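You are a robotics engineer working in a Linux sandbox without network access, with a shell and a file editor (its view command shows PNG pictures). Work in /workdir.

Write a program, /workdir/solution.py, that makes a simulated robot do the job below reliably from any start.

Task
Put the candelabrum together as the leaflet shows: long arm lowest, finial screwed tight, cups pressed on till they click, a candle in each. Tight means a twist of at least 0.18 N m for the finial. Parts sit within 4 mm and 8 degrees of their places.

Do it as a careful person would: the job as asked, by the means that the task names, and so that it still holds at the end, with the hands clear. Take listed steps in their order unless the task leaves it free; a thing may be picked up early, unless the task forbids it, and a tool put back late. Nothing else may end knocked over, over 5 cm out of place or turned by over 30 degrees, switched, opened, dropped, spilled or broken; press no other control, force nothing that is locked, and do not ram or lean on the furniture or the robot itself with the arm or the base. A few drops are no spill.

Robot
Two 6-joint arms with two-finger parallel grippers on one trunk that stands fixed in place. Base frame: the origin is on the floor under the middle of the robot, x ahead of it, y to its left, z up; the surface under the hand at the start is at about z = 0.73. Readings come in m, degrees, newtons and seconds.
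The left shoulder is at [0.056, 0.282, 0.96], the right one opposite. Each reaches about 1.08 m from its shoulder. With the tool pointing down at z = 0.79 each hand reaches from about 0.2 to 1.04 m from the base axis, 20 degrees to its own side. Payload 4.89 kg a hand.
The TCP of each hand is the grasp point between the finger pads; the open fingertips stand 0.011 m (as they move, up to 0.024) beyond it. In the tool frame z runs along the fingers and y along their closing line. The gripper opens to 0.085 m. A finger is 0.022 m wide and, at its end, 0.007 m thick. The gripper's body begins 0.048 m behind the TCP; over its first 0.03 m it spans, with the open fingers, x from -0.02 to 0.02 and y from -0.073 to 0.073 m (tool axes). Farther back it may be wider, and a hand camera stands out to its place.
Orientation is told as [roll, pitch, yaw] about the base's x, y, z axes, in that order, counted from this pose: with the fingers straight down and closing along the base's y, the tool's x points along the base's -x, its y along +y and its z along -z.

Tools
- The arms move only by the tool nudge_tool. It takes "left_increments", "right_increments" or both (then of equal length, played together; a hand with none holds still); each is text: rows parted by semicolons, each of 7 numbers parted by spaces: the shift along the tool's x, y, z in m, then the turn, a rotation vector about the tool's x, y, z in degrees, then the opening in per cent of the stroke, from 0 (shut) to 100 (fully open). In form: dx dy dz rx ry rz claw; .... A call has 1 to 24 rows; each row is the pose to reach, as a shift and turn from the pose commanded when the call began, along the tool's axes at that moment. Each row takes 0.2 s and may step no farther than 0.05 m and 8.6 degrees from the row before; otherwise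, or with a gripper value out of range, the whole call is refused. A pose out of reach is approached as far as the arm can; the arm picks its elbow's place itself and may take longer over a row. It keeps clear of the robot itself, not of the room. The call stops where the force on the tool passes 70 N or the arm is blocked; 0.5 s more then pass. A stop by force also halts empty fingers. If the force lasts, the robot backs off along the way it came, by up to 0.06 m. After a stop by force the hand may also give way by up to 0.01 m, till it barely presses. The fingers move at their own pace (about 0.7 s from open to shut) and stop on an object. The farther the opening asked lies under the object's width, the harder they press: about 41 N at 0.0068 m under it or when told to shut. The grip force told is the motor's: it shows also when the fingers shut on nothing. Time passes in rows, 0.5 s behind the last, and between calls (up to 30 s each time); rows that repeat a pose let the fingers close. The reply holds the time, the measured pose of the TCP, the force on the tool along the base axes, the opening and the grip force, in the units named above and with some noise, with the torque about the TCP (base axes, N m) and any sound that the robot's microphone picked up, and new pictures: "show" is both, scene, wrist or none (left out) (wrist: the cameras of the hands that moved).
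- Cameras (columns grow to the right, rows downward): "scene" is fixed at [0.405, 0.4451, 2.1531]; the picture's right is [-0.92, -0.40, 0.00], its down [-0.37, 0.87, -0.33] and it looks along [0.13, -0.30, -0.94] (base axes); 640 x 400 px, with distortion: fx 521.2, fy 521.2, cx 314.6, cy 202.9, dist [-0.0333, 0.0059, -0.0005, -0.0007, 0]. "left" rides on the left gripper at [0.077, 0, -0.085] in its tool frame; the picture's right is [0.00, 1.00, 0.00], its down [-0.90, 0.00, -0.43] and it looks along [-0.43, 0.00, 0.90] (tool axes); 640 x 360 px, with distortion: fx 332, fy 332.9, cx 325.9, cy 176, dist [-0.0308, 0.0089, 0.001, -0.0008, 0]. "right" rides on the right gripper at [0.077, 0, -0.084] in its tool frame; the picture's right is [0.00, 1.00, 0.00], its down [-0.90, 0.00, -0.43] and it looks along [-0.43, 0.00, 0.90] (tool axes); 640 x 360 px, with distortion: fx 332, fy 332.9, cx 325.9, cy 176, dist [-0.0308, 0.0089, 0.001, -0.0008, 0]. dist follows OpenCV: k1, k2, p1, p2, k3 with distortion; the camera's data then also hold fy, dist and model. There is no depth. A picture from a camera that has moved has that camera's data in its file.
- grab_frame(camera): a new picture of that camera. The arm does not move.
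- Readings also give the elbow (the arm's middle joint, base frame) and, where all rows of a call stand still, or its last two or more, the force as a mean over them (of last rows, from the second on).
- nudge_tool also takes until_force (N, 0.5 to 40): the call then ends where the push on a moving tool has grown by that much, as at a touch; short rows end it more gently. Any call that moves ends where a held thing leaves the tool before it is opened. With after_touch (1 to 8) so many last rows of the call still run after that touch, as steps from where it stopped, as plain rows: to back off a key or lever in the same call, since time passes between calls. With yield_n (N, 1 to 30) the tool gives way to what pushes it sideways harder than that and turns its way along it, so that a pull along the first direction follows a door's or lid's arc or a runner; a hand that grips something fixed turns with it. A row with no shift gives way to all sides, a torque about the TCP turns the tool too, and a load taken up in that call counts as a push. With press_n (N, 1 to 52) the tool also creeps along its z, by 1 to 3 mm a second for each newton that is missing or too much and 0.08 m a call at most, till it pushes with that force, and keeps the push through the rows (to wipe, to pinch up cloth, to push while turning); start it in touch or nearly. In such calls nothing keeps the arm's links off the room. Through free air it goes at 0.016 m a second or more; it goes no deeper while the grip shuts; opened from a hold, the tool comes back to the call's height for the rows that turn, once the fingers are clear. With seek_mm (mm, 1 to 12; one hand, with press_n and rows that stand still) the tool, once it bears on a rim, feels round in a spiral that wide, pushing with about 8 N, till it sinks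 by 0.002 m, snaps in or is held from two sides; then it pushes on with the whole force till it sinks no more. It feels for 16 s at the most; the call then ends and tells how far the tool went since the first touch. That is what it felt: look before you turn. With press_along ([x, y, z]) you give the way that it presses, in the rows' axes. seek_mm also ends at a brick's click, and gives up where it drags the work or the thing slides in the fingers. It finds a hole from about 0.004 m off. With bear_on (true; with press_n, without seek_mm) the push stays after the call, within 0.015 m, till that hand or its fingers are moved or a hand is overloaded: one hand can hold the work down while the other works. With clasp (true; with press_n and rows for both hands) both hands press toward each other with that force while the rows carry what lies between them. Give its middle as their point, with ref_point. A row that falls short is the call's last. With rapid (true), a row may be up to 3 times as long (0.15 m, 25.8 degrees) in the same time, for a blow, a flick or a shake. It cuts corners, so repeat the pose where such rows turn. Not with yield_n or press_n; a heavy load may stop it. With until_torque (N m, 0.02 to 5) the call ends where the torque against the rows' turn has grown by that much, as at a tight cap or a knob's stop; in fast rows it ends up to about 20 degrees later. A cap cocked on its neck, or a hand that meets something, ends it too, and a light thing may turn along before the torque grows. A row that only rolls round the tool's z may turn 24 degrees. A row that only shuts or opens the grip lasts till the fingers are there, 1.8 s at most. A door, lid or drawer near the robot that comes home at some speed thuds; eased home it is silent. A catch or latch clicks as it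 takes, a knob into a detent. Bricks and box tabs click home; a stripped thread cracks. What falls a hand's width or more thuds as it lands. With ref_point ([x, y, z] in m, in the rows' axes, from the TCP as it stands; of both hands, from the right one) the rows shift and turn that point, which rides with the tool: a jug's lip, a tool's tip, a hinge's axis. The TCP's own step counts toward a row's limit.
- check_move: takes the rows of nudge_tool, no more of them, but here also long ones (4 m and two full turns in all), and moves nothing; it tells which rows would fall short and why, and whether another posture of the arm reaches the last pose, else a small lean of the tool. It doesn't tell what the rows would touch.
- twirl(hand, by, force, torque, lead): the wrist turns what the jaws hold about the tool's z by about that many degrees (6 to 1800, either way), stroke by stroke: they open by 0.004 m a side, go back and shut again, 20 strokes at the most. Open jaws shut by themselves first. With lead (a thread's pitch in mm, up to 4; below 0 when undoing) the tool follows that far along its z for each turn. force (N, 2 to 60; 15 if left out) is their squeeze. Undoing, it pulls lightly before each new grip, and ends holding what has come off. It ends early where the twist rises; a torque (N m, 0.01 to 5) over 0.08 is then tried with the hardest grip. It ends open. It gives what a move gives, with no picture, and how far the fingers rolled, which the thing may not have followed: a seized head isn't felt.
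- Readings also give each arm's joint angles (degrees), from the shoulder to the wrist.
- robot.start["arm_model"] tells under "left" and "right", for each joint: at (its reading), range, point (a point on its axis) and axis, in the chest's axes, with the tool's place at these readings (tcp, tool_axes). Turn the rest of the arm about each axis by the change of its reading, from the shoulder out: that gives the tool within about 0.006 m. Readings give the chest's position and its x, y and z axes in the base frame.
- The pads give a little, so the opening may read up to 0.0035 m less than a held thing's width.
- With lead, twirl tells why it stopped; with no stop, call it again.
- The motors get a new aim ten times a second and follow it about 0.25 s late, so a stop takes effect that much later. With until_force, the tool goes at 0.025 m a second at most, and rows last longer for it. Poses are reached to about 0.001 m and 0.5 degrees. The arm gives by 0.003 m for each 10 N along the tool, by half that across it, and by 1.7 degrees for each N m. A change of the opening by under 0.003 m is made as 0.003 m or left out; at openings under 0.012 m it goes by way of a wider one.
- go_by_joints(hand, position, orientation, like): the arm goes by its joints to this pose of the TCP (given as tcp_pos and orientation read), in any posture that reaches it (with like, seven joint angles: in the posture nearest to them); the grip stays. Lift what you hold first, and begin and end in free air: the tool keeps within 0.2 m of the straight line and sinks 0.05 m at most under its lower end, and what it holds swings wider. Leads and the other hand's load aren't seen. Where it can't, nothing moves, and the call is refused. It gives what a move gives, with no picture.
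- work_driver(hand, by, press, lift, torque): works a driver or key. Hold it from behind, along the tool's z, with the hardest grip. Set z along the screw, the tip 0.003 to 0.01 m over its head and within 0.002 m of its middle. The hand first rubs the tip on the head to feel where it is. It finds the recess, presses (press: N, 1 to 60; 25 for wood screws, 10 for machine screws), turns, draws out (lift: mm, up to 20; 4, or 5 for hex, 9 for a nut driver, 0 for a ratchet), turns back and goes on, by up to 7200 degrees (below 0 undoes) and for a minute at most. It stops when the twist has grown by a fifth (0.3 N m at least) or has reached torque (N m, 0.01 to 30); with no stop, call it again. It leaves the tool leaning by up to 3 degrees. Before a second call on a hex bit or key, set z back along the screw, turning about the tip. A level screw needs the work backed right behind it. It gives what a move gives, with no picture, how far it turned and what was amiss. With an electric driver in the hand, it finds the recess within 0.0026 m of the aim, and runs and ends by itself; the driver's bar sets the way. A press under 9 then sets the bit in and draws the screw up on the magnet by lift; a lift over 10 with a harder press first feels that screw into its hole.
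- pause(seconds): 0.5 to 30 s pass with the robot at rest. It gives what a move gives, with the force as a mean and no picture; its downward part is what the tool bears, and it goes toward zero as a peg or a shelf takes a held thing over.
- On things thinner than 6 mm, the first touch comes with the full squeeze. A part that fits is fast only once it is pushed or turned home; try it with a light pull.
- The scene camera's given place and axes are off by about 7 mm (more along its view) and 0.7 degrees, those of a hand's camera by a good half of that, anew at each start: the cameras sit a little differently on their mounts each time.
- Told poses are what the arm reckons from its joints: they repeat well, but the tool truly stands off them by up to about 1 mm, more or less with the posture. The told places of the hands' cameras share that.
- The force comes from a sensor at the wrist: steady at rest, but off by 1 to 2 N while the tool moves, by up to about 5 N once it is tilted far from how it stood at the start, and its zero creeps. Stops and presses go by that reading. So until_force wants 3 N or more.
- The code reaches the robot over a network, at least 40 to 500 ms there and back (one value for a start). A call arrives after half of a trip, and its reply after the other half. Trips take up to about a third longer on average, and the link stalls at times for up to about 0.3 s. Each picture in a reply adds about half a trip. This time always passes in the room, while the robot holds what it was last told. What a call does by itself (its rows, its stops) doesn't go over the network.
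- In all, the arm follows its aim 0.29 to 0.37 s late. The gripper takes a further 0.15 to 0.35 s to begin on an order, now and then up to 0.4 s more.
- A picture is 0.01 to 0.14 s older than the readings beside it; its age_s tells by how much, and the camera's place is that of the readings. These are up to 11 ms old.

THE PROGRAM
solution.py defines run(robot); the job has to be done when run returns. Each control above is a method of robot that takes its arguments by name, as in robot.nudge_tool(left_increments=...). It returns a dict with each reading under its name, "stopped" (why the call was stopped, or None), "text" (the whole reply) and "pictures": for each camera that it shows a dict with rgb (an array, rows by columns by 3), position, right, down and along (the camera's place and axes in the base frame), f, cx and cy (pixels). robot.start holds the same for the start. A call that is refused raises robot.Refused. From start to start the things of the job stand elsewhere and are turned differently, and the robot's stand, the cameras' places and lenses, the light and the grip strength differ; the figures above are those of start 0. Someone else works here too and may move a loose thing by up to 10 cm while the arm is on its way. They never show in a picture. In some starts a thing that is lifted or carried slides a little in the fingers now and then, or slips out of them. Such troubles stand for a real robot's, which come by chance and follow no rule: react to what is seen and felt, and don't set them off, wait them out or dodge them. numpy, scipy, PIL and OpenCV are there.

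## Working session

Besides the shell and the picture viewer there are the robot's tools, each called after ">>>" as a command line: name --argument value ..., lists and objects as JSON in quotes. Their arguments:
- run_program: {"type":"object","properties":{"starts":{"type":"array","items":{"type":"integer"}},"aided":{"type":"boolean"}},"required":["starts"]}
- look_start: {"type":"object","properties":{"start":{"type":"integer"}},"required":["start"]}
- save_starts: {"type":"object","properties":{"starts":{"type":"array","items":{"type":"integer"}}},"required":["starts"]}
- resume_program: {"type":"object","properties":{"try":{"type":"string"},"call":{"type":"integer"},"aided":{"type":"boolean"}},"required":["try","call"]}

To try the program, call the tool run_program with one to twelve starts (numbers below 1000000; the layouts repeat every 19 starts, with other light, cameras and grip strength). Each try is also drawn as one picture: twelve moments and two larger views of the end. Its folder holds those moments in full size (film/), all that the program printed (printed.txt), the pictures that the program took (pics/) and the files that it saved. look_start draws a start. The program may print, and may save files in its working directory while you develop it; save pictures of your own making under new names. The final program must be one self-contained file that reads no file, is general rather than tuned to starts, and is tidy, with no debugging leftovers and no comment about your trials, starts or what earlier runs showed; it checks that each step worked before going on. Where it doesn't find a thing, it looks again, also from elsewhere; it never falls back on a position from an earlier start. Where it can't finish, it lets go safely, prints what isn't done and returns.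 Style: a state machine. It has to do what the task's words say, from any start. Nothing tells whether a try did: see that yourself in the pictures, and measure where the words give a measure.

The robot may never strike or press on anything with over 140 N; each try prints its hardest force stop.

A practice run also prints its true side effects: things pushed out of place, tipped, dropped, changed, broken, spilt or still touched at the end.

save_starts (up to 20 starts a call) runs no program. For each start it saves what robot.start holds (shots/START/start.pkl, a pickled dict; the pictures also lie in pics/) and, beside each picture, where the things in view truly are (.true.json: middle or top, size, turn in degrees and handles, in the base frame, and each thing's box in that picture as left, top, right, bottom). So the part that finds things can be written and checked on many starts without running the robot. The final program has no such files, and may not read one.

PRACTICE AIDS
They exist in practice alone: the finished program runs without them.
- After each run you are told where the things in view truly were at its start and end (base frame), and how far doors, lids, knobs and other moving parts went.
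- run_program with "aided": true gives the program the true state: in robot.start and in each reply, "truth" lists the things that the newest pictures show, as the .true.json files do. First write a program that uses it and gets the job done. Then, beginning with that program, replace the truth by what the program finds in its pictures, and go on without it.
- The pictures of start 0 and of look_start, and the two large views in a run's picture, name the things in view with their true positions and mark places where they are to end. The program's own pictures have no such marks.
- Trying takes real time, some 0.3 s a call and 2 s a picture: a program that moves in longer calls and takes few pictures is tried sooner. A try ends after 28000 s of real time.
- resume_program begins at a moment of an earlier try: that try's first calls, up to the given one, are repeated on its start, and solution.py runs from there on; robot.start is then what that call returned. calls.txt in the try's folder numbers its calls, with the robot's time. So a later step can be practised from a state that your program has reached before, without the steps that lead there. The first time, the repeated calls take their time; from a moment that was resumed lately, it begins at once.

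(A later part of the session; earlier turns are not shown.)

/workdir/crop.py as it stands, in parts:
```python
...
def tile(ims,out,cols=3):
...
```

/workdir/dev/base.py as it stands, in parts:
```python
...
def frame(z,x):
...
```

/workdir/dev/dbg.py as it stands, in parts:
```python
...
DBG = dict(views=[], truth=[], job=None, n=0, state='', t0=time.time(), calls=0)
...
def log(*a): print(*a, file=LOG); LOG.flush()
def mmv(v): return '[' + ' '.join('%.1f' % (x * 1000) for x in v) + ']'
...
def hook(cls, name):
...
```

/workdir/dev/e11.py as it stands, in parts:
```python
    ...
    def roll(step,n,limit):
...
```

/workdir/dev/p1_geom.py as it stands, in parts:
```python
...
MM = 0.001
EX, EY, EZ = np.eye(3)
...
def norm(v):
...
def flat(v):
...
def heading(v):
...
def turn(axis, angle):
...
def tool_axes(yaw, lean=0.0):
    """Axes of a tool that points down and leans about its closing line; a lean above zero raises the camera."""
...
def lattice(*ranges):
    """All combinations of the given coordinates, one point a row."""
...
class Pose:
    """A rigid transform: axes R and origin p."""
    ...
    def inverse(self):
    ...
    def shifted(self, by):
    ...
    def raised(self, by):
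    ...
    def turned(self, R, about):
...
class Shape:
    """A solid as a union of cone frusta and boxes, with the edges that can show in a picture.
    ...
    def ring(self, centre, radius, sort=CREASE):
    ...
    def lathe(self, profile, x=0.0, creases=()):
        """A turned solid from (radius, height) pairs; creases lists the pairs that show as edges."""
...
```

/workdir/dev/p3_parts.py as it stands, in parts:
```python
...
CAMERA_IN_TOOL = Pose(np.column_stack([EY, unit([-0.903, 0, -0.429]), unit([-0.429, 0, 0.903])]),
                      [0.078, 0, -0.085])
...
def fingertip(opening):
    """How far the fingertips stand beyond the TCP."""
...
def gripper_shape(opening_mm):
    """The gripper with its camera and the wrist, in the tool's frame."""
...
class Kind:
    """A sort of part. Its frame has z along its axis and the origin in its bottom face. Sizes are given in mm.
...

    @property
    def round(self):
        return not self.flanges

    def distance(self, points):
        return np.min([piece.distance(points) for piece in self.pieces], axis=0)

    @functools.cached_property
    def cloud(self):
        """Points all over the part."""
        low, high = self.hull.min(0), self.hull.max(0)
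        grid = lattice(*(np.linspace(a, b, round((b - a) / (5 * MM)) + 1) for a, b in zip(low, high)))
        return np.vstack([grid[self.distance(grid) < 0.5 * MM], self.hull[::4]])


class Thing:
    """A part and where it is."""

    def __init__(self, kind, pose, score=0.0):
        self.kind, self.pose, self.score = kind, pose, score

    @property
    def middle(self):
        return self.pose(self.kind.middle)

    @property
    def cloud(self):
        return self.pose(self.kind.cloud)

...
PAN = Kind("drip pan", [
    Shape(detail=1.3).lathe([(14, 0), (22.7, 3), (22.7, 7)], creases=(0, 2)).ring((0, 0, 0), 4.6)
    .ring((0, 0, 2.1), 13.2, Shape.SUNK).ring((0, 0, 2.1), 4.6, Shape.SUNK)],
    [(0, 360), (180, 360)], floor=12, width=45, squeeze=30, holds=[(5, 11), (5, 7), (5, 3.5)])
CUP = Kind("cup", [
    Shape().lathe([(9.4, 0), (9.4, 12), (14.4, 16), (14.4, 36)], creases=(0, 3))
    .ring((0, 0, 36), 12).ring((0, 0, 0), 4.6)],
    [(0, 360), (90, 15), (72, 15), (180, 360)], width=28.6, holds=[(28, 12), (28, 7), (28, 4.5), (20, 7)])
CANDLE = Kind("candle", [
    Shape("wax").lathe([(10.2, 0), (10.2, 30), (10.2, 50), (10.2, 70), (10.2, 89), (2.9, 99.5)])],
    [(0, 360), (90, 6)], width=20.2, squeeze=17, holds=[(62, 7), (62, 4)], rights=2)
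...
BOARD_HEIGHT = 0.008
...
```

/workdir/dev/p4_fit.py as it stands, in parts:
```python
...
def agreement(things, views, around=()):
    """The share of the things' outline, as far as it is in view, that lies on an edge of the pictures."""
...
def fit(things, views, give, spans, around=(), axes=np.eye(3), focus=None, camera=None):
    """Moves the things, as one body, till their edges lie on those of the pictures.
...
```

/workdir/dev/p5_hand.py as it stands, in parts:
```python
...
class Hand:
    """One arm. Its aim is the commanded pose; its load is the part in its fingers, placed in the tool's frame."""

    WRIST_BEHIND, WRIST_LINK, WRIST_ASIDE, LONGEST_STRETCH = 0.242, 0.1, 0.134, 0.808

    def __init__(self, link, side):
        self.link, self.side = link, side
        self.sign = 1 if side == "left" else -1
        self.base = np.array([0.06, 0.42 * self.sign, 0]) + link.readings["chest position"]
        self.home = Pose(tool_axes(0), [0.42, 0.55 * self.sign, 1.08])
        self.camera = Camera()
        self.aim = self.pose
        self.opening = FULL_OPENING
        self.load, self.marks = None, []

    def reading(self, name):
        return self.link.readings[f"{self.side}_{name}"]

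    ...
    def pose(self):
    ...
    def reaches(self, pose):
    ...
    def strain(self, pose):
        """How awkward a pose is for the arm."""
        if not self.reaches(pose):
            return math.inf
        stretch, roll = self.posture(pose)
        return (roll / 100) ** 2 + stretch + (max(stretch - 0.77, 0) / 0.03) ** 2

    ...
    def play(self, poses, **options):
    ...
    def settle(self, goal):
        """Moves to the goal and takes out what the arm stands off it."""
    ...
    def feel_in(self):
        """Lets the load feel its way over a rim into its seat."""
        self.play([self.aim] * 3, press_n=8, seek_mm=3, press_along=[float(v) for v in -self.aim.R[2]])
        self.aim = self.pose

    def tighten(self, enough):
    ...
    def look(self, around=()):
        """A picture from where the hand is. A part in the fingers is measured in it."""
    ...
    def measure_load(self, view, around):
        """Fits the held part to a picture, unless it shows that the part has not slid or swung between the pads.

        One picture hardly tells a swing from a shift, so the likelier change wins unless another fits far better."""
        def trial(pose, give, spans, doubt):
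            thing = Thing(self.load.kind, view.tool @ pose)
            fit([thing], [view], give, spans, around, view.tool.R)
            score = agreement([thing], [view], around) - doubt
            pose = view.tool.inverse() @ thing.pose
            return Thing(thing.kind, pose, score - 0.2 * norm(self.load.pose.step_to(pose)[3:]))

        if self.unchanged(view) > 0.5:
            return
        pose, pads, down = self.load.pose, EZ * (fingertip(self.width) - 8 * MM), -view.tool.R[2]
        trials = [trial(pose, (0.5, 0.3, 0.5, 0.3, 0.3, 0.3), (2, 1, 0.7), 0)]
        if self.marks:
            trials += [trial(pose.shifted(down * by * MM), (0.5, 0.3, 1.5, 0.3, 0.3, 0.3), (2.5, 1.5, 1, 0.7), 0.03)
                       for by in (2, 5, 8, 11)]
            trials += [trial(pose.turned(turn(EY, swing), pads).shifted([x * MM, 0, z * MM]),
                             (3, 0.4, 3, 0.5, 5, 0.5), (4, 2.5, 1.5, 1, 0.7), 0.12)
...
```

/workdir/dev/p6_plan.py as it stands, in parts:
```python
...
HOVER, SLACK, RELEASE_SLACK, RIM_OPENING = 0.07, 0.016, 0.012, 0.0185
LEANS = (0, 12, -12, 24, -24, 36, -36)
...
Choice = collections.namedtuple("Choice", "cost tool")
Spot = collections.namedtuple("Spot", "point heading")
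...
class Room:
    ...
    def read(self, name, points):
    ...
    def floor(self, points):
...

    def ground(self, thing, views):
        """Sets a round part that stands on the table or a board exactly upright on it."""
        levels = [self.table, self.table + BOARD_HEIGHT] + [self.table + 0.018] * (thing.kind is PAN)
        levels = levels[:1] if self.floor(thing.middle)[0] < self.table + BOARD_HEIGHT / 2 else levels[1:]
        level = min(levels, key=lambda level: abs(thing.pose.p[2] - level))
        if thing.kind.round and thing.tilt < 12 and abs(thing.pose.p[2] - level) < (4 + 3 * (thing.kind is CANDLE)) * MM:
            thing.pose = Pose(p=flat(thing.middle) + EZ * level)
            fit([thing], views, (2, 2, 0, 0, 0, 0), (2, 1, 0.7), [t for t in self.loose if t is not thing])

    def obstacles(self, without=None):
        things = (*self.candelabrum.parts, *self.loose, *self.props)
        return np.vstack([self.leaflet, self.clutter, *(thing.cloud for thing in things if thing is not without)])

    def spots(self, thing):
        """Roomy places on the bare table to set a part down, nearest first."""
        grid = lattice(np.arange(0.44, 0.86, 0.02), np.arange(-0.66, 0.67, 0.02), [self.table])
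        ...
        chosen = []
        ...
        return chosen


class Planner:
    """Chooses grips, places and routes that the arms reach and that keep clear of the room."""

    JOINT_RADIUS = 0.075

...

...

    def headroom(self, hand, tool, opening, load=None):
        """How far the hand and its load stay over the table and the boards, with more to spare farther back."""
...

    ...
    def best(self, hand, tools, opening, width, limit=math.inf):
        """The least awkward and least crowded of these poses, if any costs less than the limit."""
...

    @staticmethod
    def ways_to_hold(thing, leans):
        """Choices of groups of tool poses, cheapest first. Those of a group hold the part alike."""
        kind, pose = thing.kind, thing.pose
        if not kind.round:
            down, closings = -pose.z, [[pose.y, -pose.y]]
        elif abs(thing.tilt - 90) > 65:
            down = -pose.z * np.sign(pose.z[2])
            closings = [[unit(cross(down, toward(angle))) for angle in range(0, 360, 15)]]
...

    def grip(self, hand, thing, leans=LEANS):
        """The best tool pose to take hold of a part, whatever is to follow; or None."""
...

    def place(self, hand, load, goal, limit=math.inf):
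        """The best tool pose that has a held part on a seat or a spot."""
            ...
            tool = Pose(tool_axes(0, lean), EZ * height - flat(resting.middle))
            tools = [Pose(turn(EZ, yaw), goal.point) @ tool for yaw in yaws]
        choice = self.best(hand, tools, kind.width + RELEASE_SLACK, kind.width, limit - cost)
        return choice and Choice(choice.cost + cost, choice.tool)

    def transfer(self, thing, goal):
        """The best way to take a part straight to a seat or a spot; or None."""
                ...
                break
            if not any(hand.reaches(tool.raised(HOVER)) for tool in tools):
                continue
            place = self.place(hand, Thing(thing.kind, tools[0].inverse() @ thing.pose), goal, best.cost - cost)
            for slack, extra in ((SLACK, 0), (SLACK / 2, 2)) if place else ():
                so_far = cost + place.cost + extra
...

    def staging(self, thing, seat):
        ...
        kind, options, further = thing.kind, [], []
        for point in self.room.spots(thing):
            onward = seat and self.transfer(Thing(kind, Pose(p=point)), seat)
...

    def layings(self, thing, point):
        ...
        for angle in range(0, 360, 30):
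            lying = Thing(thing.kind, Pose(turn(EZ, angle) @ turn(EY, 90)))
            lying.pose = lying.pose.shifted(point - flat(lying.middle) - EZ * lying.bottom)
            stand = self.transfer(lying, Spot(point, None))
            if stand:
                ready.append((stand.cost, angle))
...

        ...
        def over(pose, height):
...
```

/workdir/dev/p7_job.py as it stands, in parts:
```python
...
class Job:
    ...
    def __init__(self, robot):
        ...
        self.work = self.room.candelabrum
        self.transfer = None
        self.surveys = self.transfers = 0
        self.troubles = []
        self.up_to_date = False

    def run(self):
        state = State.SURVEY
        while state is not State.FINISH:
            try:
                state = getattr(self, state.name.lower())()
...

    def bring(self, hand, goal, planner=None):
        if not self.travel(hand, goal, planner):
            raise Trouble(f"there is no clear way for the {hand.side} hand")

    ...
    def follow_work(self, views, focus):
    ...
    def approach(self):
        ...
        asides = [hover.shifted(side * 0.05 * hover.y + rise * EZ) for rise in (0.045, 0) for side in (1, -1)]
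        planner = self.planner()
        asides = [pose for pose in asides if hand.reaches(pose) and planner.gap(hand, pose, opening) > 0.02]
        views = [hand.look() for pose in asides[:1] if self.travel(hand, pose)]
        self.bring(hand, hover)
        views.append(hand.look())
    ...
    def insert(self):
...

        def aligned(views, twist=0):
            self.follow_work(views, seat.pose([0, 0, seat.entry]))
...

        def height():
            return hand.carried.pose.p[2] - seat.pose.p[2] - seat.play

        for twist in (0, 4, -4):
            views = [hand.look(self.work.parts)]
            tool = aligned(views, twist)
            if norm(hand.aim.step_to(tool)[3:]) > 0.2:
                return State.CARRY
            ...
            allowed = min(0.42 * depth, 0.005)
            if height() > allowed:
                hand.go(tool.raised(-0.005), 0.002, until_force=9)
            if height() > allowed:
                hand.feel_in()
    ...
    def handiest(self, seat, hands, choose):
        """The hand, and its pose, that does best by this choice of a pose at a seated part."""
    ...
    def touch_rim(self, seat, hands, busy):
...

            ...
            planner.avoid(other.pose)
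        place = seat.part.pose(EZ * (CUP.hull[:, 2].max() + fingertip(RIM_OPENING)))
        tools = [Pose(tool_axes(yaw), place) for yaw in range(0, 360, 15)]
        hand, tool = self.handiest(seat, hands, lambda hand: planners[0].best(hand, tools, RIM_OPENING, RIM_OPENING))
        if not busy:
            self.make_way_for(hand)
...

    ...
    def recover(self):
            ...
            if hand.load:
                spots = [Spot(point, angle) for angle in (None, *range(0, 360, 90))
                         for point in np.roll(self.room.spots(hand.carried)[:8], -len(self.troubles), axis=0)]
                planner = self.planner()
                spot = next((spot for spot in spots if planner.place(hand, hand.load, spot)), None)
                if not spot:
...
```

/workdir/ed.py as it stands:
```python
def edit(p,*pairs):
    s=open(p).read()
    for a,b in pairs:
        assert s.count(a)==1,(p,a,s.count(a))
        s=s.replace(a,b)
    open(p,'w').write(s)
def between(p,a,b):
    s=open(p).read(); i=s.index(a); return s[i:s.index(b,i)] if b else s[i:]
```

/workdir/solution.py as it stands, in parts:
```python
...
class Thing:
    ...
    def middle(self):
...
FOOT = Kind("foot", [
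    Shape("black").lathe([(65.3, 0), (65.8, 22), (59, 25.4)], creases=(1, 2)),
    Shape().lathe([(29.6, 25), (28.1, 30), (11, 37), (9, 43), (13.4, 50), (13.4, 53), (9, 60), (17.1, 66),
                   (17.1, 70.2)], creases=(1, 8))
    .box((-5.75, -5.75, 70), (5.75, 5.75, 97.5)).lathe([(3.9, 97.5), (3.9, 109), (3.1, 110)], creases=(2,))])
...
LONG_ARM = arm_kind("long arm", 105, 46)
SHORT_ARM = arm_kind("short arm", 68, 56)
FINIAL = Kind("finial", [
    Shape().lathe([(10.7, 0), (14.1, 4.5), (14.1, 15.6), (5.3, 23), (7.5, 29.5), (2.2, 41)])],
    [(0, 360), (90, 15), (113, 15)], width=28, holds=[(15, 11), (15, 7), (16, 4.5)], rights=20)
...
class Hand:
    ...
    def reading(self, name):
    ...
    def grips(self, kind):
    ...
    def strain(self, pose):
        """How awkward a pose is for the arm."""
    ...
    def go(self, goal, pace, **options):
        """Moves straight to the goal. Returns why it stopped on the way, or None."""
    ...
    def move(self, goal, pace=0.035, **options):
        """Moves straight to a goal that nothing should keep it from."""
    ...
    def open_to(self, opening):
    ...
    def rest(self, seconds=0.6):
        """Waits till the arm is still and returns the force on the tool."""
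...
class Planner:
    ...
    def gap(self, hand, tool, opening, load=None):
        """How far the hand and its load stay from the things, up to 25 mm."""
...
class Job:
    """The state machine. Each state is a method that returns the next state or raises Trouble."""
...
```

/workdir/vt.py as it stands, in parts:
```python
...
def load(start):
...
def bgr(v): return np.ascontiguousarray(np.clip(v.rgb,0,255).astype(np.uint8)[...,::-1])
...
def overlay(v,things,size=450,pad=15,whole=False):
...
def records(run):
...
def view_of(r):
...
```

```bash
cd /workdir && grep -n -B8 "TROUBLE #638" runs/021_start230/log.txt | cut -c1-330; echo; grep -n -B42 "TROUBLE #227" runs/021_start215/log.txt | cut -c1-230 | head -48; python3 - <<'E'
import json,glob
f=sorted(glob.glob('/workdir/shots/*/pics/*scene*.true.json'))[0]
d=json.load(open(f)); L=d if isinstance(d,list) else d.get('things',d)
seen=set()
for t in L:
    if t['name'] not in seen: seen.add(t['name']); print(t)
E
```

```text
141-   v104 load same 0.98 score 0.87 moved [0.0 0.0 0.0] 0.0 deg err [-0.0 0.1 0.2] tilt 0/0
142-   v104 follow 0.76 moved [0.1 0.1 0.2] err [-0.6 0.3 0.2] tilt 0/0 yaw 0.2 0 yaw 0.1 0 yaw 0.2
143-   touch above goal 5.4 lat [-0.0 -0.0] [0.6, 0.4, 0.5]
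144-   v105 follow 0.79 moved [-0.0 -0.1 0.3] err [-0.7 0.3 0.5] tilt 0/0 yaw 0.3 0 yaw 0.2 0 yaw 0.3
145-   shows cup on 0.90 err [-0.2 -0.1 1.0] tilt 0/0
146-PLAN cup tilt 89 left cost 13.2 [431.2 -214.8 754.2] yaw -129 lean 58 -> ('[520.0 -160.0 730.5]', None)
147-APPROACH #626 t=1088 cpu=50
148-   v107 seen cup 0.85 [447.2 -196.3 744.3] tilt 91 err [0.2 -0.3 -0.7] tilt 91/90 -> err [0.2 -0.3 -0.7] tilt 91/90
149:!! TROUBLE #638 v108 GRASP the left hand did not arrive: it fell short

1-SURVEY #0 t=0 cpu=0
2-   found [('drip pan', 0.91, 4), ('cup', 0.89, 89), ('drip pan', 0.88, 2), ('drip pan', 0.87, 1), ('drip pan', 0.87, 2), ('cup', 0.79, 91), ('candle', 0.76, 0), ('cup', 0.76, 91), ('cup', 0.75, 89), ('short arm', 0.75, 1), ('lon
3-PLAN long arm tilt 1 left cost 5.8 [757.3 192.4 763.0] yaw 79 lean 0 -> seat [660.2 -38.6 799.8]
4-APPROACH #145 t=192 cpu=21
5-   v39 seen long arm 0.81 [757.0 192.8 760.7] tilt 0 err [0.0 -0.2 -0.3] tilt 0/0 yaw 0.1 -> err [0.0 -0.2 -0.3] tilt 0/0 yaw 0.1
6-   v40 load same 0.00 score 0.84 moved [-0.2 0.1 -0.7] 3.3 deg err [0.2 -0.0 0.3] tilt 3/0 yaw 0.1
7-CARRY #168 t=248 cpu=25
8-   v41 load same 0.90 score 0.84 moved [0.0 0.0 0.0] 0.0 deg err [0.1 -0.1 0.7] tilt 3/0 yaw -0.0
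9-INSERT #172 t=256 cpu=26
10-   v42 load same 0.63 score 0.84 moved [0.0 0.0 0.0] 0.0 deg err [-0.4 0.1 0.1] tilt 0/3 yaw 0.1
11-   v42 follow 0.76 moved [0.5 0.4 0.3] err [0.7 -0.2 0.1] tilt 0/0 yaw 0.0
12-   v43 load same 0.63 score 0.84 moved [0.0 0.0 0.0] 0.0 deg err [0.3 0.9 0.7] tilt 0/3 yaw 0.1
13-   v43 follow 0.72 moved [-0.0 -0.1 -0.0] err [0.7 -0.3 0.1] tilt 0/0 yaw 0.0
14-   touch above goal 29.6 lat [-0.4 0.8] [-1.3, 0.1, -3.3]
15-   touch above goal 29.2 lat [-0.5 1.1] [-3.4, 2.3, -2.2]
16-   >> #188 nudge_tool ['the left tool went since the first touch: [-0.0007, 0.0007, -0.0108]', 'stopped in row 3 (left hand): it sank and bears again, or is held from two sides; the commanded pose is now the measured one']
17-   v44 load same 0.62 score 0.84 moved [0.0 0.0 0.0] 0.0 deg err [0.1 -0.1 0.5] tilt 0/3 yaw -0.1
18-   v44 follow 0.77 moved [-0.1 0.2 -0.2] err [0.6 -0.1 -0.1] tilt 0/0 yaw 0.0
19-   v45 load same 0.64 score 0.84 moved [0.0 0.0 0.0] 0.0 deg err [0.1 0.5 0.0] tilt 0/3 yaw 0.2
20-   v45 follow 0.73 moved [0.0 -0.1 0.1] err [0.6 -0.2 0.0] tilt 0/0 yaw 0.0
21-   touch above goal 29.8 lat [-0.5 0.8] [-1.2, 0.1, -3.2]
22-   touch above goal 30.0 lat [-0.3 0.6] [-3.5, 1.5, -2.1]
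23-   >> #207 nudge_tool ['the left tool went since the first touch: [-0.0003, -0.001, -0.0116]', 'stopped in row 3 (left hand): it sank and bears again, or is held from two sides; the commanded pose is now the measured one']
24-   v46 load same 0.59 score 0.84 moved [0.0 0.0 0.0] 0.0 deg err [-0.0 0.3 -0.2] tilt 0/3 yaw 0.0
25-   v46 follow 0.73 moved [-0.0 -2.0 -0.0] err [0.6 -0.2 0.0] tilt 0/0 yaw -1.0
26-   v47 load same 0.62 score 0.84 moved [0.0 0.0 0.0] 0.0 deg err [-0.2 0.1 0.7] tilt 0/3 yaw 0.1
27-   v47 follow 0.71 moved [-0.0 0.1 0.1] err [0.5 -0.1 0.1] tilt 0/0 yaw -1.0
28-   touch above goal 31.1 lat [0.2 0.5] [-1.9, 0.3, -2.4]
29-   touch above goal 29.2 lat [-0.3 1.5] [-2.1, 0.7, -2.3]
30-   >> #225 nudge_tool ['the left tool went since the first touch: [-0.0001, 0.0006, -0.0084]', 'stopped in row 3 (left hand): it sank and bears again, or is held from two sides; the commanded pose is now the measured one']
31:!! TROUBLE #227 v48 INSERT the long arm does not go onto its seat
32-RECOVER #227 t=337 cpu=26
33:!! TROUBLE #227 v48 RECOVER there is no place to put the long arm down
34-RECOVER #227 t=337 cpu=26
35:!! TROUBLE #227 v48 RECOVER there is no place to put the long arm down
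36-RECOVER #227 t=337 cpu=26
37:!! TROUBLE #227 v48 RECOVER there is no place to put the long arm down
38-RECOVER #227 t=337 cpu=26
39:!! TROUBLE #227 v48 RECOVER there is no place to put the long arm down
{'name': 'candelabrum foot', 'centre': [0.763, 0.026, 0.785], 'size': [0.132, 0.132, 0.11], 'yaw': -24.0, 'tilt': 0, 'foot_top_z': [0.73, 0.84], 'box': [235, 175, 280, 220]}
{'name': 'long arm', 'centre': [0.714, 0.282, 0.761], 'size': [0.232, 0.032, 0.046], 'yaw': -98.0, 'tilt': 0, 'foot_top_z': [0.738, 0.784], 'box': [204, 246, 257, 320]}
{'name': 'short arm', 'centre': [0.626, 0.215, 0.766], 'size': [0.158, 0.032, 0.056], 'yaw': 100.0, 'tilt': 0, 'foot_top_z': [0.738, 0.794], 'box': [260, 276, 271, 301]}
{'name': 'drip pan', 'centre': [0.57, 0.402, 0.751], 'size': [0.045, 0.045, 0.007], 'yaw': -98.0, 'tilt': 0, 'foot_top_z': [0.748, 0.755], 'box': [252, 338, 270, 357]}
{'name': 'dinner candle', 'centre': [0.585, -0.32, 0.788], 'size': [0.021, 0.02, 0.1], 'yaw': -90.0, 'tilt': 0, 'foot_top_z': [0.738, 0.838], 'box': [356, 105, 365, 124]}
{'name': 'finial', 'centre': [0.602, -0.117, 0.74], 'size': [0.028, 0.027, 0.041], 'yaw': -161.0, 'tilt': 113, 'foot_top_z': [0.716, 0.764], 'box': [323, 174, 335, 184]}
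{'name': 'candle cup', 'centre': [0.541, -0.196, 0.746], 'size': [0.029, 0.028, 0.036], 'yaw': -109.0, 'tilt': 96, 'foot_top_z': [0.73, 0.762], 'box': [351, 155, 365, 170]}
```

```bash
cd /workdir && cp -r dev old/dev_v2 && python3 - <<'E'
from ed import *
edit('dev/p3_parts.py',("(22.7, 3), (22.7, 7)","(22.7, 5.5), (22.7, 7)"))
edit('dev/p5_hand.py',
("        self.load, self.marks = None, []\n\n    def reading","        self.load, self.marks = None, []\n        self.misses = []\n\n    def reading"),
('''"""One arm. Its aim is the commanded pose; its load is the part in its fingers, placed in the tool's frame."""''',
 '''"""One arm. Its aim is the commanded pose; its load is the part in its fingers, placed in the tool's frame.

    Its misses are the poses at which a step went wrong; they and their like count as awkward from then on."""'''),
("        return (roll / 100) ** 2 + stretch + (max(stretch - 0.77, 0) / 0.03) ** 2",
 "        misses = sum(norm(pose.p - miss.p) < 0.06 and (pose.R * miss.R).sum() > 2.7 for miss in self.misses)\n"
 "        return (roll / 100) ** 2 + stretch + (max(stretch - 0.77, 0) / 0.03) ** 2 + 12 * misses"),
("                       for by in (2, 5, 8, 11)]","                       for by in range(2, 34 if self.load.kind is CANDLE else 15, 3)]"),
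('''        """Lets the load feel its way over a rim into its seat."""
        self.play([self.aim] * 3, press_n=8, seek_mm=3, press_along=[float(v) for v in -self.aim.R[2]])
        self.aim = self.pose
''','''        """Lets the load feel its way over a rim and down its guide. Returns whether it sank."""
        start = self.pose
        self.play([self.aim] * 3, press_n=8, seek_mm=3, press_along=[float(v) for v in -self.aim.R[2]])
        self.aim = self.pose
        return self.pose.p[2] < start.p[2] - 2 * MM
'''))
edit('dev/p6_plan.py',
(between('dev/p6_plan.py','    def ground(self','    def obstacles'),'''    def ground(self, thing, views):
        """Sets a round part exactly as it must rest on the table, a board or a stand, if the views bear that out."""
        kind, around = thing.kind, [other for other in self.loose if other is not thing]
        levels = [self.table, self.table + BOARD_HEIGHT] + [self.table + 0.018] * (kind is PAN)
        levels = levels[:1] if self.floor(thing.middle)[0] < self.table + BOARD_HEIGHT / 2 else levels[1:]
        level = min(levels, key=lambda level: abs(thing.bottom - level))
        tilt = min((tilt for tilt, _ in kind.rests), key=lambda tilt: abs(thing.tilt - tilt))
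        if kind.round and abs(thing.tilt - tilt) < 12 and abs(thing.bottom - level) < 7 * MM:
            resting = kind.resting(tilt, heading(thing.pose.z), flat(thing.middle) + EZ * level)
            fit([resting], views, (3, 3, 0, 0, 0, 4 * (tilt % 180 > 0)), (3, 2, 1, 0.7), around)
            if agreement([resting], views, around) > agreement([thing], views, around) - 0.1:
                thing.pose = resting.pose

'''),
(between('dev/p6_plan.py','\n    def spots(self','\n\nclass Planner'),''),
('''    def headroom(self, hand''','''    @functools.cached_property
    def footprints(self):
        return cKDTree(self.points[:, :2])

    def vacancy(self, points):
        """How far each point lies within bare table that nothing stands on or over."""
        return np.min([self.room.read("bare", points), self.room.read("to edge", points) - 0.04,
                       self.footprints.query(points[:, :2])[0] - 0.01], axis=0)

    def spots(self, thing):
        """Roomy places on the bare table to set a part down, nearest first."""
        grid = lattice(np.arange(0.44, 0.86, 0.02), np.arange(-0.66, 0.67, 0.02), [self.room.table])
        vacancy = self.vacancy(grid)
        cost = cdist([thing.middle], grid)[0] - 6 * np.minimum(vacancy, max(0.08, thing.kind.radius))
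        chosen = []
        for k in np.argsort(cost):
            if vacancy[k] > 0.04 and all(norm(grid[k] - other) > 0.07 for other in chosen):
                chosen.append(grid[k])
        return chosen

    def headroom(self, hand'''),
('''            tools = [Pose(turn(EZ, yaw), goal.point) @ tool for yaw in yaws]
''','''            tools = [Pose(turn(EZ, yaw), goal.point) @ tool for yaw in yaws]
            if kind.radius > 0.04:
                tools = [tool for tool in tools if self.vacancy(tool(load.cloud[::10])).min() > 5 * MM]
'''),
('''            if not any(hand.reaches(tool.raised(HOVER)) for tool in tools):
                continue
            place = self.place(hand, Thing(thing.kind, tools[0].inverse() @ thing.pose), goal, best.cost - cost)
''','''            load = Thing(thing.kind, tools[0].inverse() @ thing.pose)
            if not any(hand.reaches(tool.raised(HOVER)) for tool in tools) or self.hampers(load):
                continue
            place = self.place(hand, load, goal, best.cost - cost)
'''),
('''    def grip(self, hand''','''    @staticmethod
    def hampers(load):
        """Whether a part that is held so touches the gripper's body or blinds its camera."""
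        behind = load.cloud[load.cloud[:, 2] < -0.04]
        return len(behind) > 0 and (gripper_shape(round(load.kind.width / MM)).distance(behind).min() < 3 * MM
                                    or cdist([CAMERA_IN_TOOL.p], behind).min() < 0.03)

    def grip(self, hand'''),
("for point in self.room.spots(thing):","for point in self.spots(thing):"),
('''            lying = Thing(thing.kind, Pose(turn(EZ, angle) @ turn(EY, 90)))
            lying.pose = lying.pose.shifted(point - flat(lying.middle) - EZ * lying.bottom)
            stand = self.transfer(lying, Spot(point, None))
''','''            stand = self.transfer(thing.kind.resting(90, angle, point), Spot(point, None))
'''))
edit('dev/p3_parts.py',
('''    @functools.cached_property
    def cloud(self):
        """Points all over the part."""''','''    def resting(self, tilt, yaw, point):
        """Such a part, tilted toward this heading, with its middle over the point and its bottom level with it."""
        thing = Thing(self, Pose(turn(EZ, yaw) @ turn(EY, tilt)))
        return Thing(self, thing.pose.shifted(point - flat(thing.middle) - EZ * thing.bottom))

    @functools.cached_property
    def cloud(self):
        """Points all over the part."""'''))
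edit('dev/p7_job.py',
("        self.transfer = None\n","        self.transfer = self.attempt = None\n"),
('''    def bring(self, hand, goal, planner=None):
''','''    def bring(self, hand, goal, planner=None):
        self.attempt = hand, goal
'''),
('''        self.up_to_date = False
        for hand in self.hands:
''','''        self.up_to_date = False
        if self.attempt:
            (hand, pose), self.attempt = self.attempt, None
            hand.misses.append(pose)
        for hand in self.hands:
'''),
('''                spots = [Spot(point, angle) for angle in (None, *range(0, 360, 90))
                         for point in np.roll(self.room.spots(hand.carried)[:8], -len(self.troubles), axis=0)]
                planner = self.planner()
''','''                planner = self.planner()
                spots = [Spot(point, angle) for angle in (None, *range(0, 360, 90))
                         for point in np.roll(planner.spots(hand.carried)[:12], -len(self.troubles) % 4, axis=0)]
'''),
(between('dev/p7_job.py','        def aligned(views','        def height'),'''        def aligned(views, nudge):
            self.follow_work(views, seat.pose([0, 0, seat.entry]))
            goal = seat.pose.raised(seat.play)
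            spin = heading(goal.R.T @ hand.aim.R @ hand.load.pose.x)
            spin = spin if seat.kind.round else 180 * round(spin / 180) + nudge
            tool = goal @ Pose(turn(EZ, spin)) @ hand.load.pose.inverse()
            return tool.turned(turn(tool.y, nudge), goal.p)

'''),
('''        for twist in (0, 4, -4):
            views = [hand.look(self.work.parts)]
            tool = aligned(views, twist)''','''        for nudge in (0, 3, -3):
            views = [hand.look(self.work.parts)]
            tool = aligned(views, nudge)'''),
('''            tool = aligned(views, twist)
            hand.settle(tool.raised(depth + 0.005))''','''            tool = aligned(views, nudge)
            hand.settle(tool.raised(depth + 0.005))'''),
('''            if height() > allowed:
                hand.feel_in()
''','''            while height() > allowed and hand.feel_in():
                pass
'''),
('''        place = seat.part.pose(EZ * (CUP.hull[:, 2].max() + fingertip(RIM_OPENING)))
        tools = [Pose(tool_axes(yaw), place) for yaw in range(0, 360, 15)]
        hand, tool = self.handiest(seat, hands, lambda hand: planners[0].best(hand, tools, RIM_OPENING, RIM_OPENING))
''','''        hand, tool = self.handiest(seat, hands, lambda hand: planners[0].on_rim(hand, seat.part))
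'''))
edit('dev/p6_plan.py',
('''    def place(self, hand, load''','''    def on_rim(self, hand, cup):
        """The best tool pose that has the lowest edge of the fingertips across the middle of a cup's rim; or None."""
        rim = cup.pose(EZ * CUP.hull[:, 2].max())
        for lean in LEANS[:5]:
            edge = np.array([-9 * MM * np.sign(lean), 0, fingertip(RIM_OPENING)])
            tools = [Pose(R, rim - R @ edge) for R in (tool_axes(yaw, lean) for yaw in range(0, 360, 15))]
            choice = self.best(hand, tools, RIM_OPENING, RIM_OPENING)
            if choice:
                return Choice(choice.cost + abs(lean) / 2, choice.tool)
        return None

    def place(self, hand, load'''))
E
./build.sh; python3 - <<'E'
exec(open('/workdir/vt.py').read())
for lean in (24,-24): 
    R=tool_axes(0,lean); print(lean,R[:,0],R[:,2], 'lowest corner x:',[x for x in(-11,11) if (R@[x,0,0])[2]<0])
E
```

```text
2078 solution.py
24 [-0.914  0.     0.407] [-0.407  0.    -0.914] lowest corner x: [-11]
-24 [-0.914  0.    -0.407] [ 0.407  0.    -0.914] lowest corner x: [11]
```

```bash
cd /workdir && grep -c "misses" dev/p5_hand.py dev/p7_job.py && cat ev_det.py && (OMP_NUM_THREADS=1 timeout 560 python3 t14.py 100 101 102 103 104 105 > /tmp/a.txt 2>&1 & OMP_NUM_THREADS=1 timeout 560 python3 t14.py 106 108 109 111 112 114 > /tmp/b.txt 2>&1; wait; cat /tmp/a.txt /tmp/b.txt | cut -c1-260)
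```

```text
dev/p5_hand.py:4
dev/p7_job.py:1
from vt import *
import sys
if os.environ.get('OLD'):
    m0=View.materials
    def mm(self):
        m=m0(self); m['brass or shine']=m['brass']; return m
    View.materials=mm
for s in map(int,sys.argv[1:]):
    V,cams,truth,foot=loadcal(s); sv=[v for v in V if v.tag=='survey']; room=Room(); t0=time.time()
    top=TopView(sv,room.CENTRE,room.HALF_SIZE); room.chart(top)
    found=detect(top,.73,room.on_table,[foot],STOCK); good=[];bad=[]
    for t in found:
        u,txt=versus(t,truth)
        if u is None or abs(t.tilt-u['tilt'])>12: bad.append((t.kind.name,round(t.score,2),txt))
        else: good.append((t.score,norm(t.middle-u['centre'])*1000,abs(t.tilt-u['tilt']),t.kind.name))
    g=np.array([x[:3] for x in good])
    print(s,len(good),'score min %.2f (%s) mean %.2f  err mean %.2f max %.1f tilt %.1f max %.0f'%(g[:,0].min(),min(good)[3],g[:,0].mean(),g[:,1].mean(),g[:,1].max(),g[:,2].mean(),g[:,2].max()),bad,'%.0fs'%(time.time()-t0),flush=True)
100 [] 15
100 16s loL:8 shL:5 fiRl:35 fiRu:13 fiR:1 drR:2 drR:2 drL:1 drL:1 cuRl:20 cuRu:13 cuR:2 cuRu:16 cuR:1 cuRu:16 cuR:1 cuRu:12 cuR:1 caR:2 caR:1 caR:1 caR:1
101 [] 15
101 22s loL:6 shL:9 fiRl:26 fiRu:13 fiR:1 drR:1 drL:1 drR:1 drL:1 cuRu:15 cuR:1 cuRu:13 cuR:1 cuRu:15 cuR:1 cuRl:22 cuRu:13 cuR:1 caR:1 caR:1 caR:1 caR:1
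102 [] 15
102 33s loL:6 shL:5 fiRl:33 fiRu:13 fiR:1 drL:1 drL:1 drL:1 drL:1 cuLu:14 cuL:1 cuLu:13 cuR:1 cuRu:14 cuR:1 cuRl:18 cuRu:12 cuR:1 caR:1 caR:1 caR:1 caR:1
103 [] 15
103 34s loL:6 shL:4 fiRu:20 fiR:2 drR:1 drL:1 drR:1 drL:1 cuRl:19 cuRu:13 cuR:1 cuRl:19 cuRu:13 cuR:1 cuRl:23 cuRu:13 cuR:1 cuRl:20 cuRu:13 cuR:1 caR:1 caR:1 caR:1 caR:1
104 43s loL:5 shL:4 fiRu:17 fiR:1 drL:1 drL:1 drL:1 drL:2 cuRu:14 cuR:1 cuRl:26 cuRu:14 cuR:1 cuRu:14 cuR:1 cuRl:19 cuRu:12 cuR:1 caR:1 caR:1 caR:1 caR:1
105 [] 15
105 14s loL:4 shR:4 fiRl:18 fiRu:12 fiR:1 drR:1 drL:1 drR:1 drL:1 cuRu:15 cuR:1 cuRu:15 cuR:1 cuRu:12 cuR:1 cuRl:18 cuRu:12 cuR:1 caR:1 caR:1 caR:1 caR:1
106 [] 15
NO PLAN finial [(array([ 0.66 , -0.215,  0.75 ]), 91.82879120791176)]
106 123s loL:6 shL:8 drL:4 drR:1 drL:1 drL:1 cuRu:16 cuR:4 cuRl:24 cuRu:13 cuR:1 cuLu:18 cuL:1 cuRu:21 cuR:1 caR:4 caR:2 caR:3 caR:1
108 [('cup', np.float64(0.5), 'err [-0.  -3.5 -0.6] yaw -8 tilt 72/90')] 15
108 7s loL:4 shR:4 fiRu:13 fiR:1 drR:1 drR:1 drL:1 drL:1 cuRu:19 cuR:1 cuLu:14 cuR:1 cuRu:13 cuR:1 cuRu:11 cuR:1 caR:1 caR:1 caR:1 caR:1
109 [] 15
109 17s loL:12 shL:5 fiRl:21 fiRu:13 fiR:2 drR:1 drR:2 drR:2 drL:1 cuRu:14 cuR:1 cuRu:17 cuR:2 cuRl:21 cuRu:13 cuR:1 cuRu:13 cuR:1 caR:1 caR:2 caR:1 caR:1
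111 [] 15
111 14s loL:7 shL:5 fiRl:27 fiRu:13 fiR:2 drR:3 drL:1 drL:1 drL:1 cuL:3 cuRu:18 cuL:1 cuRl:21 cuRu:13 cuR:1 cuRu:14 cuL:1 caR:2 caL:3 caR:1 caR:3
112 [] 15
112 12s loR:5 shL:4 fiRl:24 fiRu:13 fiR:1 drL:1 drL:1 drL:1 drL:1 cuR:3 cuR:2 cuRu:14 cuR:1 cuRu:19 NOROUTE01 cuR:1 caR:1 caR:1 caR:1 caR:1
114 [] 15
114 18s loL:5 shL:5 fiLl:25 fiRu:13 fiL:1 drL:2 drL:1 drR:1 drL:1 cuRu:18 cuR:3 cuRu:16 cuR:4 cuRu:17 cuR:1 cuRu:14 cuR:1 caR:2 caL:3 caR:1 caR:1
```

```bash
cd /workdir && cat > mkresume.py <<'E'
# usage: mkresume.py RUN CALL  -> prints a snippet that restores what the job knew at that call
from vt import *
R=[r for r in records(sys.argv[1]) if r['call']<=int(sys.argv[2])]
L=lambda a:np.round(a,6).tolist()
mounts={r['side']:(L(r['mount'][0]),L(r['mount'][1])) for r in R}
r=R[-1]
print('''

RESUME = %r
@hook(Job, '__init__')
def _(old, self, robot):
    old(self, robot); DBG['job'] = self; K = {k.name: k for k in (FOOT, LONG_ARM, SHORT_ARM, FINIAL, PAN, CUP, CANDLE)}
    for h in self.hands:
        h.camera.mount = Pose(*RESUME['mounts'][h.side]); h.camera.calibrated = True; h.opening = h.width
    self.room.table = RESUME['table']
    self.room.loose = [Thing(K[n], Pose(R, p)) for n, R, p in RESUME['loose']]
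    for n, R, p in RESUME['parts']:
        seat = self.work.foot if n == 'foot' else min((s for s in self.work.seats if s.kind is K[n] and s.carrier.part), key=lambda s: norm(s.pose.p - p))
        seat.part = Thing(K[n], Pose(R, p))
        if n == 'finial' or n == 'cup': seat.fast = norm(seat.pose.p - p) < 0.0009 + 0.003 * (n == 'finial')
'''%dict(mounts=mounts,table=float(r['table']),parts=[(n,L(a),L(b)) for n,a,b in r['parts']],loose=[(n,L(a),L(b)) for n,a,b in r['loose']]))
E
cat > dev/e14.py <<'E'

def run(robot):
    J = Job(robot); room = J.room; L, Rr = J.hands
    DBG['state'] = 'EXP'
    for h in J.hands: J.bring(h, h.home)
    hand = L
    hand.open_to(0.06)
    views = []
    for dy in (0.08, 0.03):
        J.bring(hand, Pose(tool_axes(0), [0.45, dy, 0.95])); views.append(hand.look())
    pan = PAN.resting(180, 0, np.array([0.49, -0.003, room.table]))
    fit([pan], views, (10, 10, 0, 0, 0, 0), (10, 6, 3, 2, 1)); log(mmv(pan.middle), agreement([pan], views))
    def attempt(pan, lean, yaw, slack, press, squeeze=0.03):
        R = tool_axes(yaw, lean); width = 0.045
        corner = np.array([-11 * MM * np.sign(lean), 0, fingertip(width)])
        tool = Pose(R, flat(pan.middle) + EZ * room.table - R @ corner)
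        hand.open_to(width + slack)
        J.bring(hand, tool.raised(0.05)); v = hand.look()
        p0 = pan.middle
        fit([pan], [v], (6, 6, 0, 0, 0, 0), (6, 3, 2, 1)); log('pan', mmv(pan.middle), agreement([pan], [v]))
        tool = tool.shifted(pan.middle - p0)
        hand.settle(tool.raised(0.008)); f0 = hand.rest()
        hand.go(tool.raised(-0.008), 0.001, until_force=3)
        log('touch at', mmv(hand.pose.p - tool.p), hand.rest() - f0, 'width', hand.width)
        hand.move(hand.pose.raised(press))
        log('before shut', mmv(hand.pose.p - tool.p), hand.rest() - f0)
        hand.open_to(squeeze)
        log('shut', mmv(hand.pose.p - tool.p), hand.rest() - f0, 'width', hand.width, hand.reading('grip_force'))
        hand.look()
        hand.move(tool.raised(0.02), 0.004); hand.look()
        log('lifted', 'width', hand.width, hand.reading('grip_force'))
        return tool
    P = J.planner()
    yaws = sorted(range(0, 360, 15), key=lambda y: -P.gap(hand, Pose(tool_axes(y), pan.middle + EZ * 0.02), 0.055) + 0.001 * hand.strain(Pose(tool_axes(y), pan.middle + EZ * 0.09)))
    log(yaws[:6])
    tool = attempt(pan, 0, yaws[0], 0.006, 0.0)
    if not hand.grips(PAN): return
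    spot = np.array([0.47, -0.6 * 0 + 0.10, room.table])
    hand.move(tool.raised(0.02).shifted(spot - flat(pan.middle) - EZ * room.table), 0.01)
    hand.go(hand.aim.raised(-0.03), 0.002, until_force=3); hand.open_to(0.056); hand.move(hand.aim.raised(0.06))
    pan = PAN.resting(180, 0, spot)
    tool = attempt(pan, -30, -90, 0.006, 0.0)
E
cat dev/p[1-7]_*.py dev/dbg.py > solution.py; python3 mkresume.py 021_start229 490 >> solution.py; cat dev/e14.py >> solution.py; python3 -m py_compile solution.py; python3 - <<'E'
exec(open('/workdir/vt.py').read())
R=records('021_start229'); v=view_of(R[107]); print([ (t.kind.name,t.middle.round(3),round(t.tilt)) for t in view_of(R[109]).loose]); print([ (t.kind.name,t.middle.round(3)) for t in view_of(R[83]).loose if t.kind is PAN])
E
```

```text
[('cup', array([ 0.753, -0.275,  0.745]), 88), ('drip pan', array([0.476, 0.332, 0.751]), 2), ('cup', array([ 0.626, -0.288,  0.753]), 89), ('cup', array([ 0.504, -0.272,  0.753]), 90), ('drip pan', array([ 0.491, -0.004,  0.734]), 173), ('cup', array([ 0.452, -0.296,  0.752]), 91), ('candle', array([ 0.476, -0.385,  0.788]), 1), ('candle', array([ 0.533, -0.382,  0.789]), 1), ('candle', array([ 0.59 , -0.378,  0.789]), 0), ('candle', array([ 0.647, -0.374,  0.788]), 0)]
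[('drip pan', array([0.476, 0.331, 0.751]))]
```

>>> resume_program --try "021_start229" --call 490 --aided true

```text
start 229: the program ran to its end; ended at 942 s after 55 calls; force stops 0; side effects: pan is still touched; picture: runs/022_start229/film.png
truly, at the start (base frame, m): candelabrum foot middle [0.571, -0.087, 0.785], turned -16.0 degrees; long arm middle [0.658, 0.134, 0.761], turned -75.0 degrees; short arm middle [0.558, 0.383, 0.765], turned 95.0 degrees; drip pan middle [0.476, 0.331, 0.751], turned -88.0 degrees; dinner candle middle [0.475, -0.385, 0.788], turned -87.0 degrees; drip pan middle [0.478, 0.265, 0.751], turned -88.0 degrees; dinner candle middle [0.532, -0.382, 0.788], turned -87.0 degrees; drip pan middle [0.481, 0.2, 0.751], turned -88.0 degrees; dinner candle middle [0.589, -0.378, 0.788], turned -87.0 degrees; drip pan middle [0.484, 0.134, 0.751], turned -88.0 degrees; dinner candle middle [0.646, -0.375, 0.788], turned -87.0 degrees; finial middle [0.489, -0.222, 0.751], turned -137.0 degrees; candle cup middle [0.451, -0.296, 0.752], turned -24.0 degrees; candle cup middle [0.503, -0.272, 0.752], turned -86.0 degrees; candle cup middle [0.625, -0.289, 0.752], turned 76.0 degrees; candle cup middle [0.752, -0.276, 0.744], turned 106.0 degrees
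truly, at the end (base frame, m): candelabrum foot middle [0.57, -0.087, 0.785], turned -16.0 degrees; long arm middle [0.57, -0.087, 0.823], turned -105.0 degrees; short arm middle [0.57, -0.087, 0.842], turned -16.0 degrees; dinner candle middle [0.475, -0.385, 0.788], turned -87.0 degrees; drip pan middle [0.469, 0.102, 0.76], turned -97.0 degrees; dinner candle middle [0.532, -0.382, 0.788], turned -87.0 degrees; drip pan middle [0.598, 0.015, 0.837], turned -66.0 degrees; dinner candle middle [0.589, -0.378, 0.788], turned -87.0 degrees; drip pan middle [0.636, -0.105, 0.861], turned -79.0 degrees; dinner candle middle [0.646, -0.375, 0.788], turned -87.0 degrees; finial middle [0.57, -0.087, 0.848], turned 79.0 degrees; candle cup middle [0.451, -0.296, 0.752], turned -24.0 degrees; candle cup middle [0.503, -0.272, 0.752], turned -86.0 degrees; candle cup middle [0.625, -0.289, 0.752], turned 76.0 degrees; candle cup middle [0.752, -0.276, 0.744], turned 106.0 degrees; red parts board middle [0.566, 0.238, 0.741], turned -87.0 degrees
```

```bash
cd /workdir && cut -c1-220 runs/022_start229/log.txt; python3 - <<'E'
exec(open('/workdir/vt.py').read())
R=records('022_start229'); 
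tile([bgr(view_of(r)) for r in R[2:8]],'v/a.png',2)
for r in R[2:]: print([ (u['centre'],u['tilt']) for u in r['truth'] if u['name']=='drip pan' and u['centre'][2]<.8 and u['centre'][1]<.2])
E
```

```text
[491.0 -3.8 733.6] 0.80480946388519
[330, 345, 315, 240, 60, 45]
pan [491.5 -4.1 733.6] 0.6706050108757735
   touch above goal 6.8 lat [-0.0 -0.3] [-1.4, -0.2, 0.4]
touch at [-0.0 -0.3 -1.2] [-0.3   0.23  0.05] width 0.0516
before shut [-0.0 -0.3 -1.2] [-0.33  0.23  0.07]
shut [-0.1 -0.3 0.1] [-0.87  0.18  3.08] width 0.044 41.6
lifted width 0.044 42.2
   touch above goal 28.1 lat [-0.7 -0.3] [-1.2, -0.9, 0.1]
pan [469.6 96.9 733.6] 0.20931313585043865
   touch above goal 9.9 lat [0.4 -0.7] [-1.1, -0.1, 0.6]
touch at [0.4 -0.7 1.9] [ 0.07 -0.04 -0.05] width 0.0512
before shut [0.5 -0.6 2.0] [ 0.07  0.06 -0.05]
shut [0.5 -0.6 2.2] [ 0.14 -0.2   0.51] width 0.044 41.7
lifted width 0.044 41.8
[]
[([0.49, -0.004, 0.734], 180)]
[([0.49, -0.003, 0.754], 180)]
[([0.467, 0.099, 0.74], 163)]
[([0.47, 0.101, 0.742], 160)]
[([0.469, 0.102, 0.76], 160)]
```

View /workdir/v/a.png

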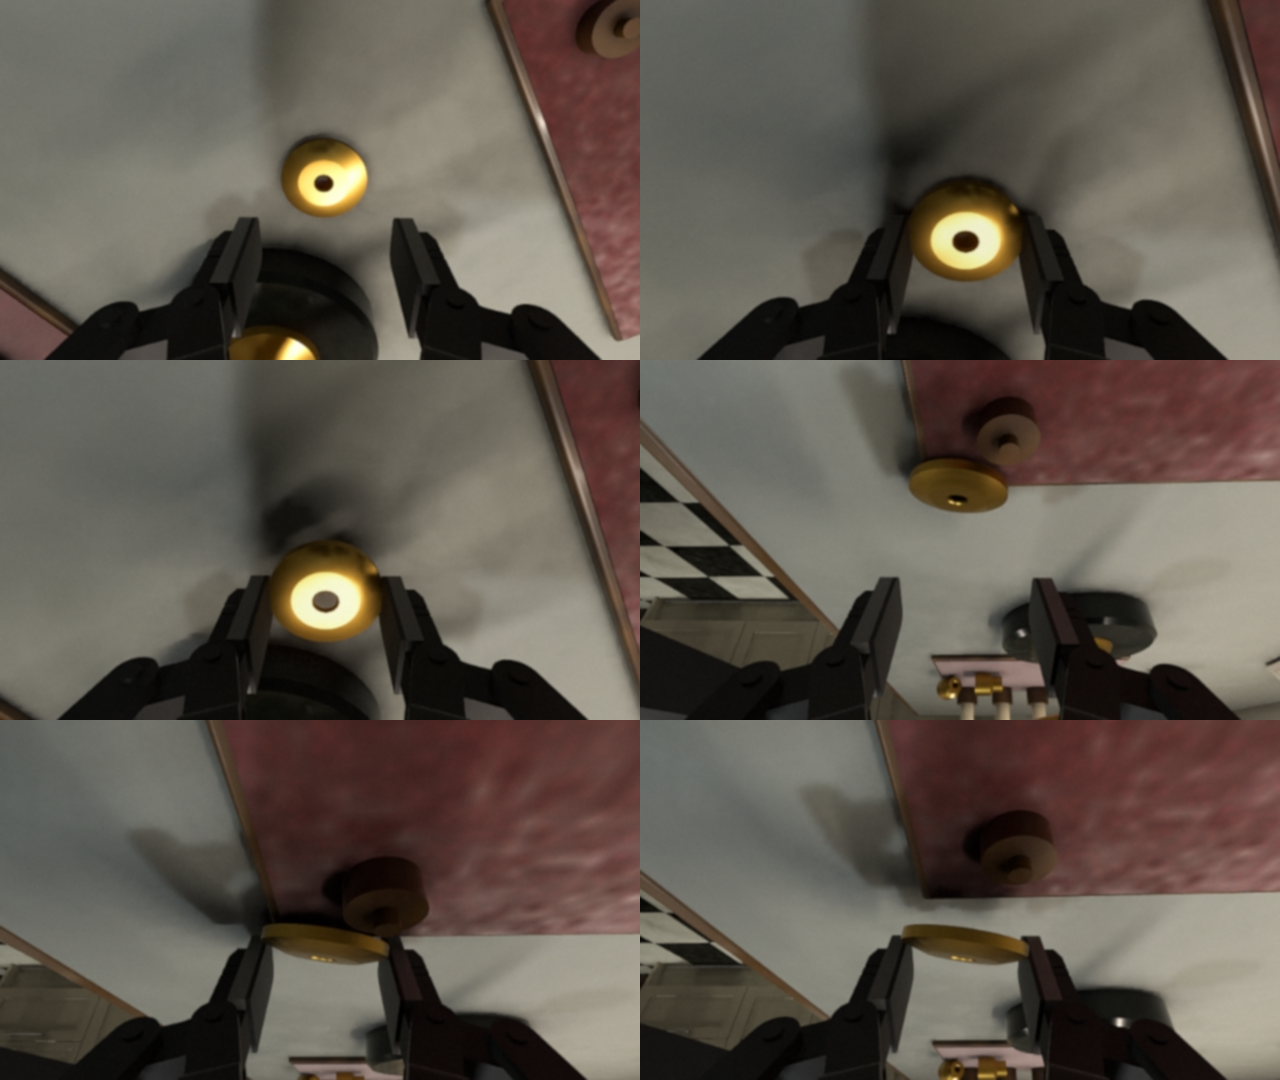

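```bash
cd /workdir && python3 - <<'E'
exec(open('/workdir/vt.py').read())
R=records('022_start229'); v=view_of(R[7]); v2=view_of(R[5]); v3=view_of(R[4])
ims=[cv2.resize(bgr(v)[190:260,250:400],None,fx=6,fy=6,interpolation=cv2.INTER_CUBIC)]
def mk(prof,cr): return Kind('p',[Shape(detail=1.3).lathe(prof,creases=cr).ring((0,0,0),4.6)])
for prof,cr in (([(14,0),(22.7,3),(22.7,7)],(0,1,2)),([(14,0),(22.7,4),(22.7,7)],(0,1,2)),([(14,0),(22.7,5.5),(22.7,7)],(0,1,2)),([(14,0),(21.5,3.5),(22.7,7)],(0,1,2)),([(14,0),(20.5,3),(22.7,7)],(0,1,2))):
    k=mk(prof,cr); out=[]
    for w,c in ((v,[.469,.102,.76]),(v2,[.467,.099,.74]),(v3,[.49,-.003,.754])):
        best=None
        for yaw in range(0,360,45):
            t=Thing(k,Pose(turn(EZ,yaw)@turn(EY,165 if w is not v3 else 180))); t.pose=t.pose.shifted(c-t.middle)
            w.least_drop=.3
            fit([t],[w],(2,2,2,10,10,10),(4,3,2,1,.7)); t.score=agreement([t],[w])
            if not best or t.score>best.score: best=t
        out.append('%.2f tilt %.0f'%(best.score,best.tilt))
        if w is v: ims.append(overlay(w,[best],900))
    print(prof,out)
tile([ims[0],ims[2],ims[4]],'v/a.png',1)
E
```

```text
[(14, 0), (22.7, 3), (22.7, 7)] ['0.74 tilt 160', '0.69 tilt 163', '0.71 tilt 179']
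[(14, 0), (22.7, 4), (22.7, 7)] ['0.62 tilt 160', '0.60 tilt 164', '0.65 tilt 178']
[(14, 0), (22.7, 5.5), (22.7, 7)] ['0.59 tilt 160', '0.51 tilt 169', '0.64 tilt 175']
[(14, 0), (21.5, 3.5), (22.7, 7)] ['0.73 tilt 160', '0.60 tilt 164', '0.58 tilt 177']
[(14, 0), (20.5, 3), (22.7, 7)] ['0.70 tilt 160', '0.46 tilt 164', '0.57 tilt 178']
```

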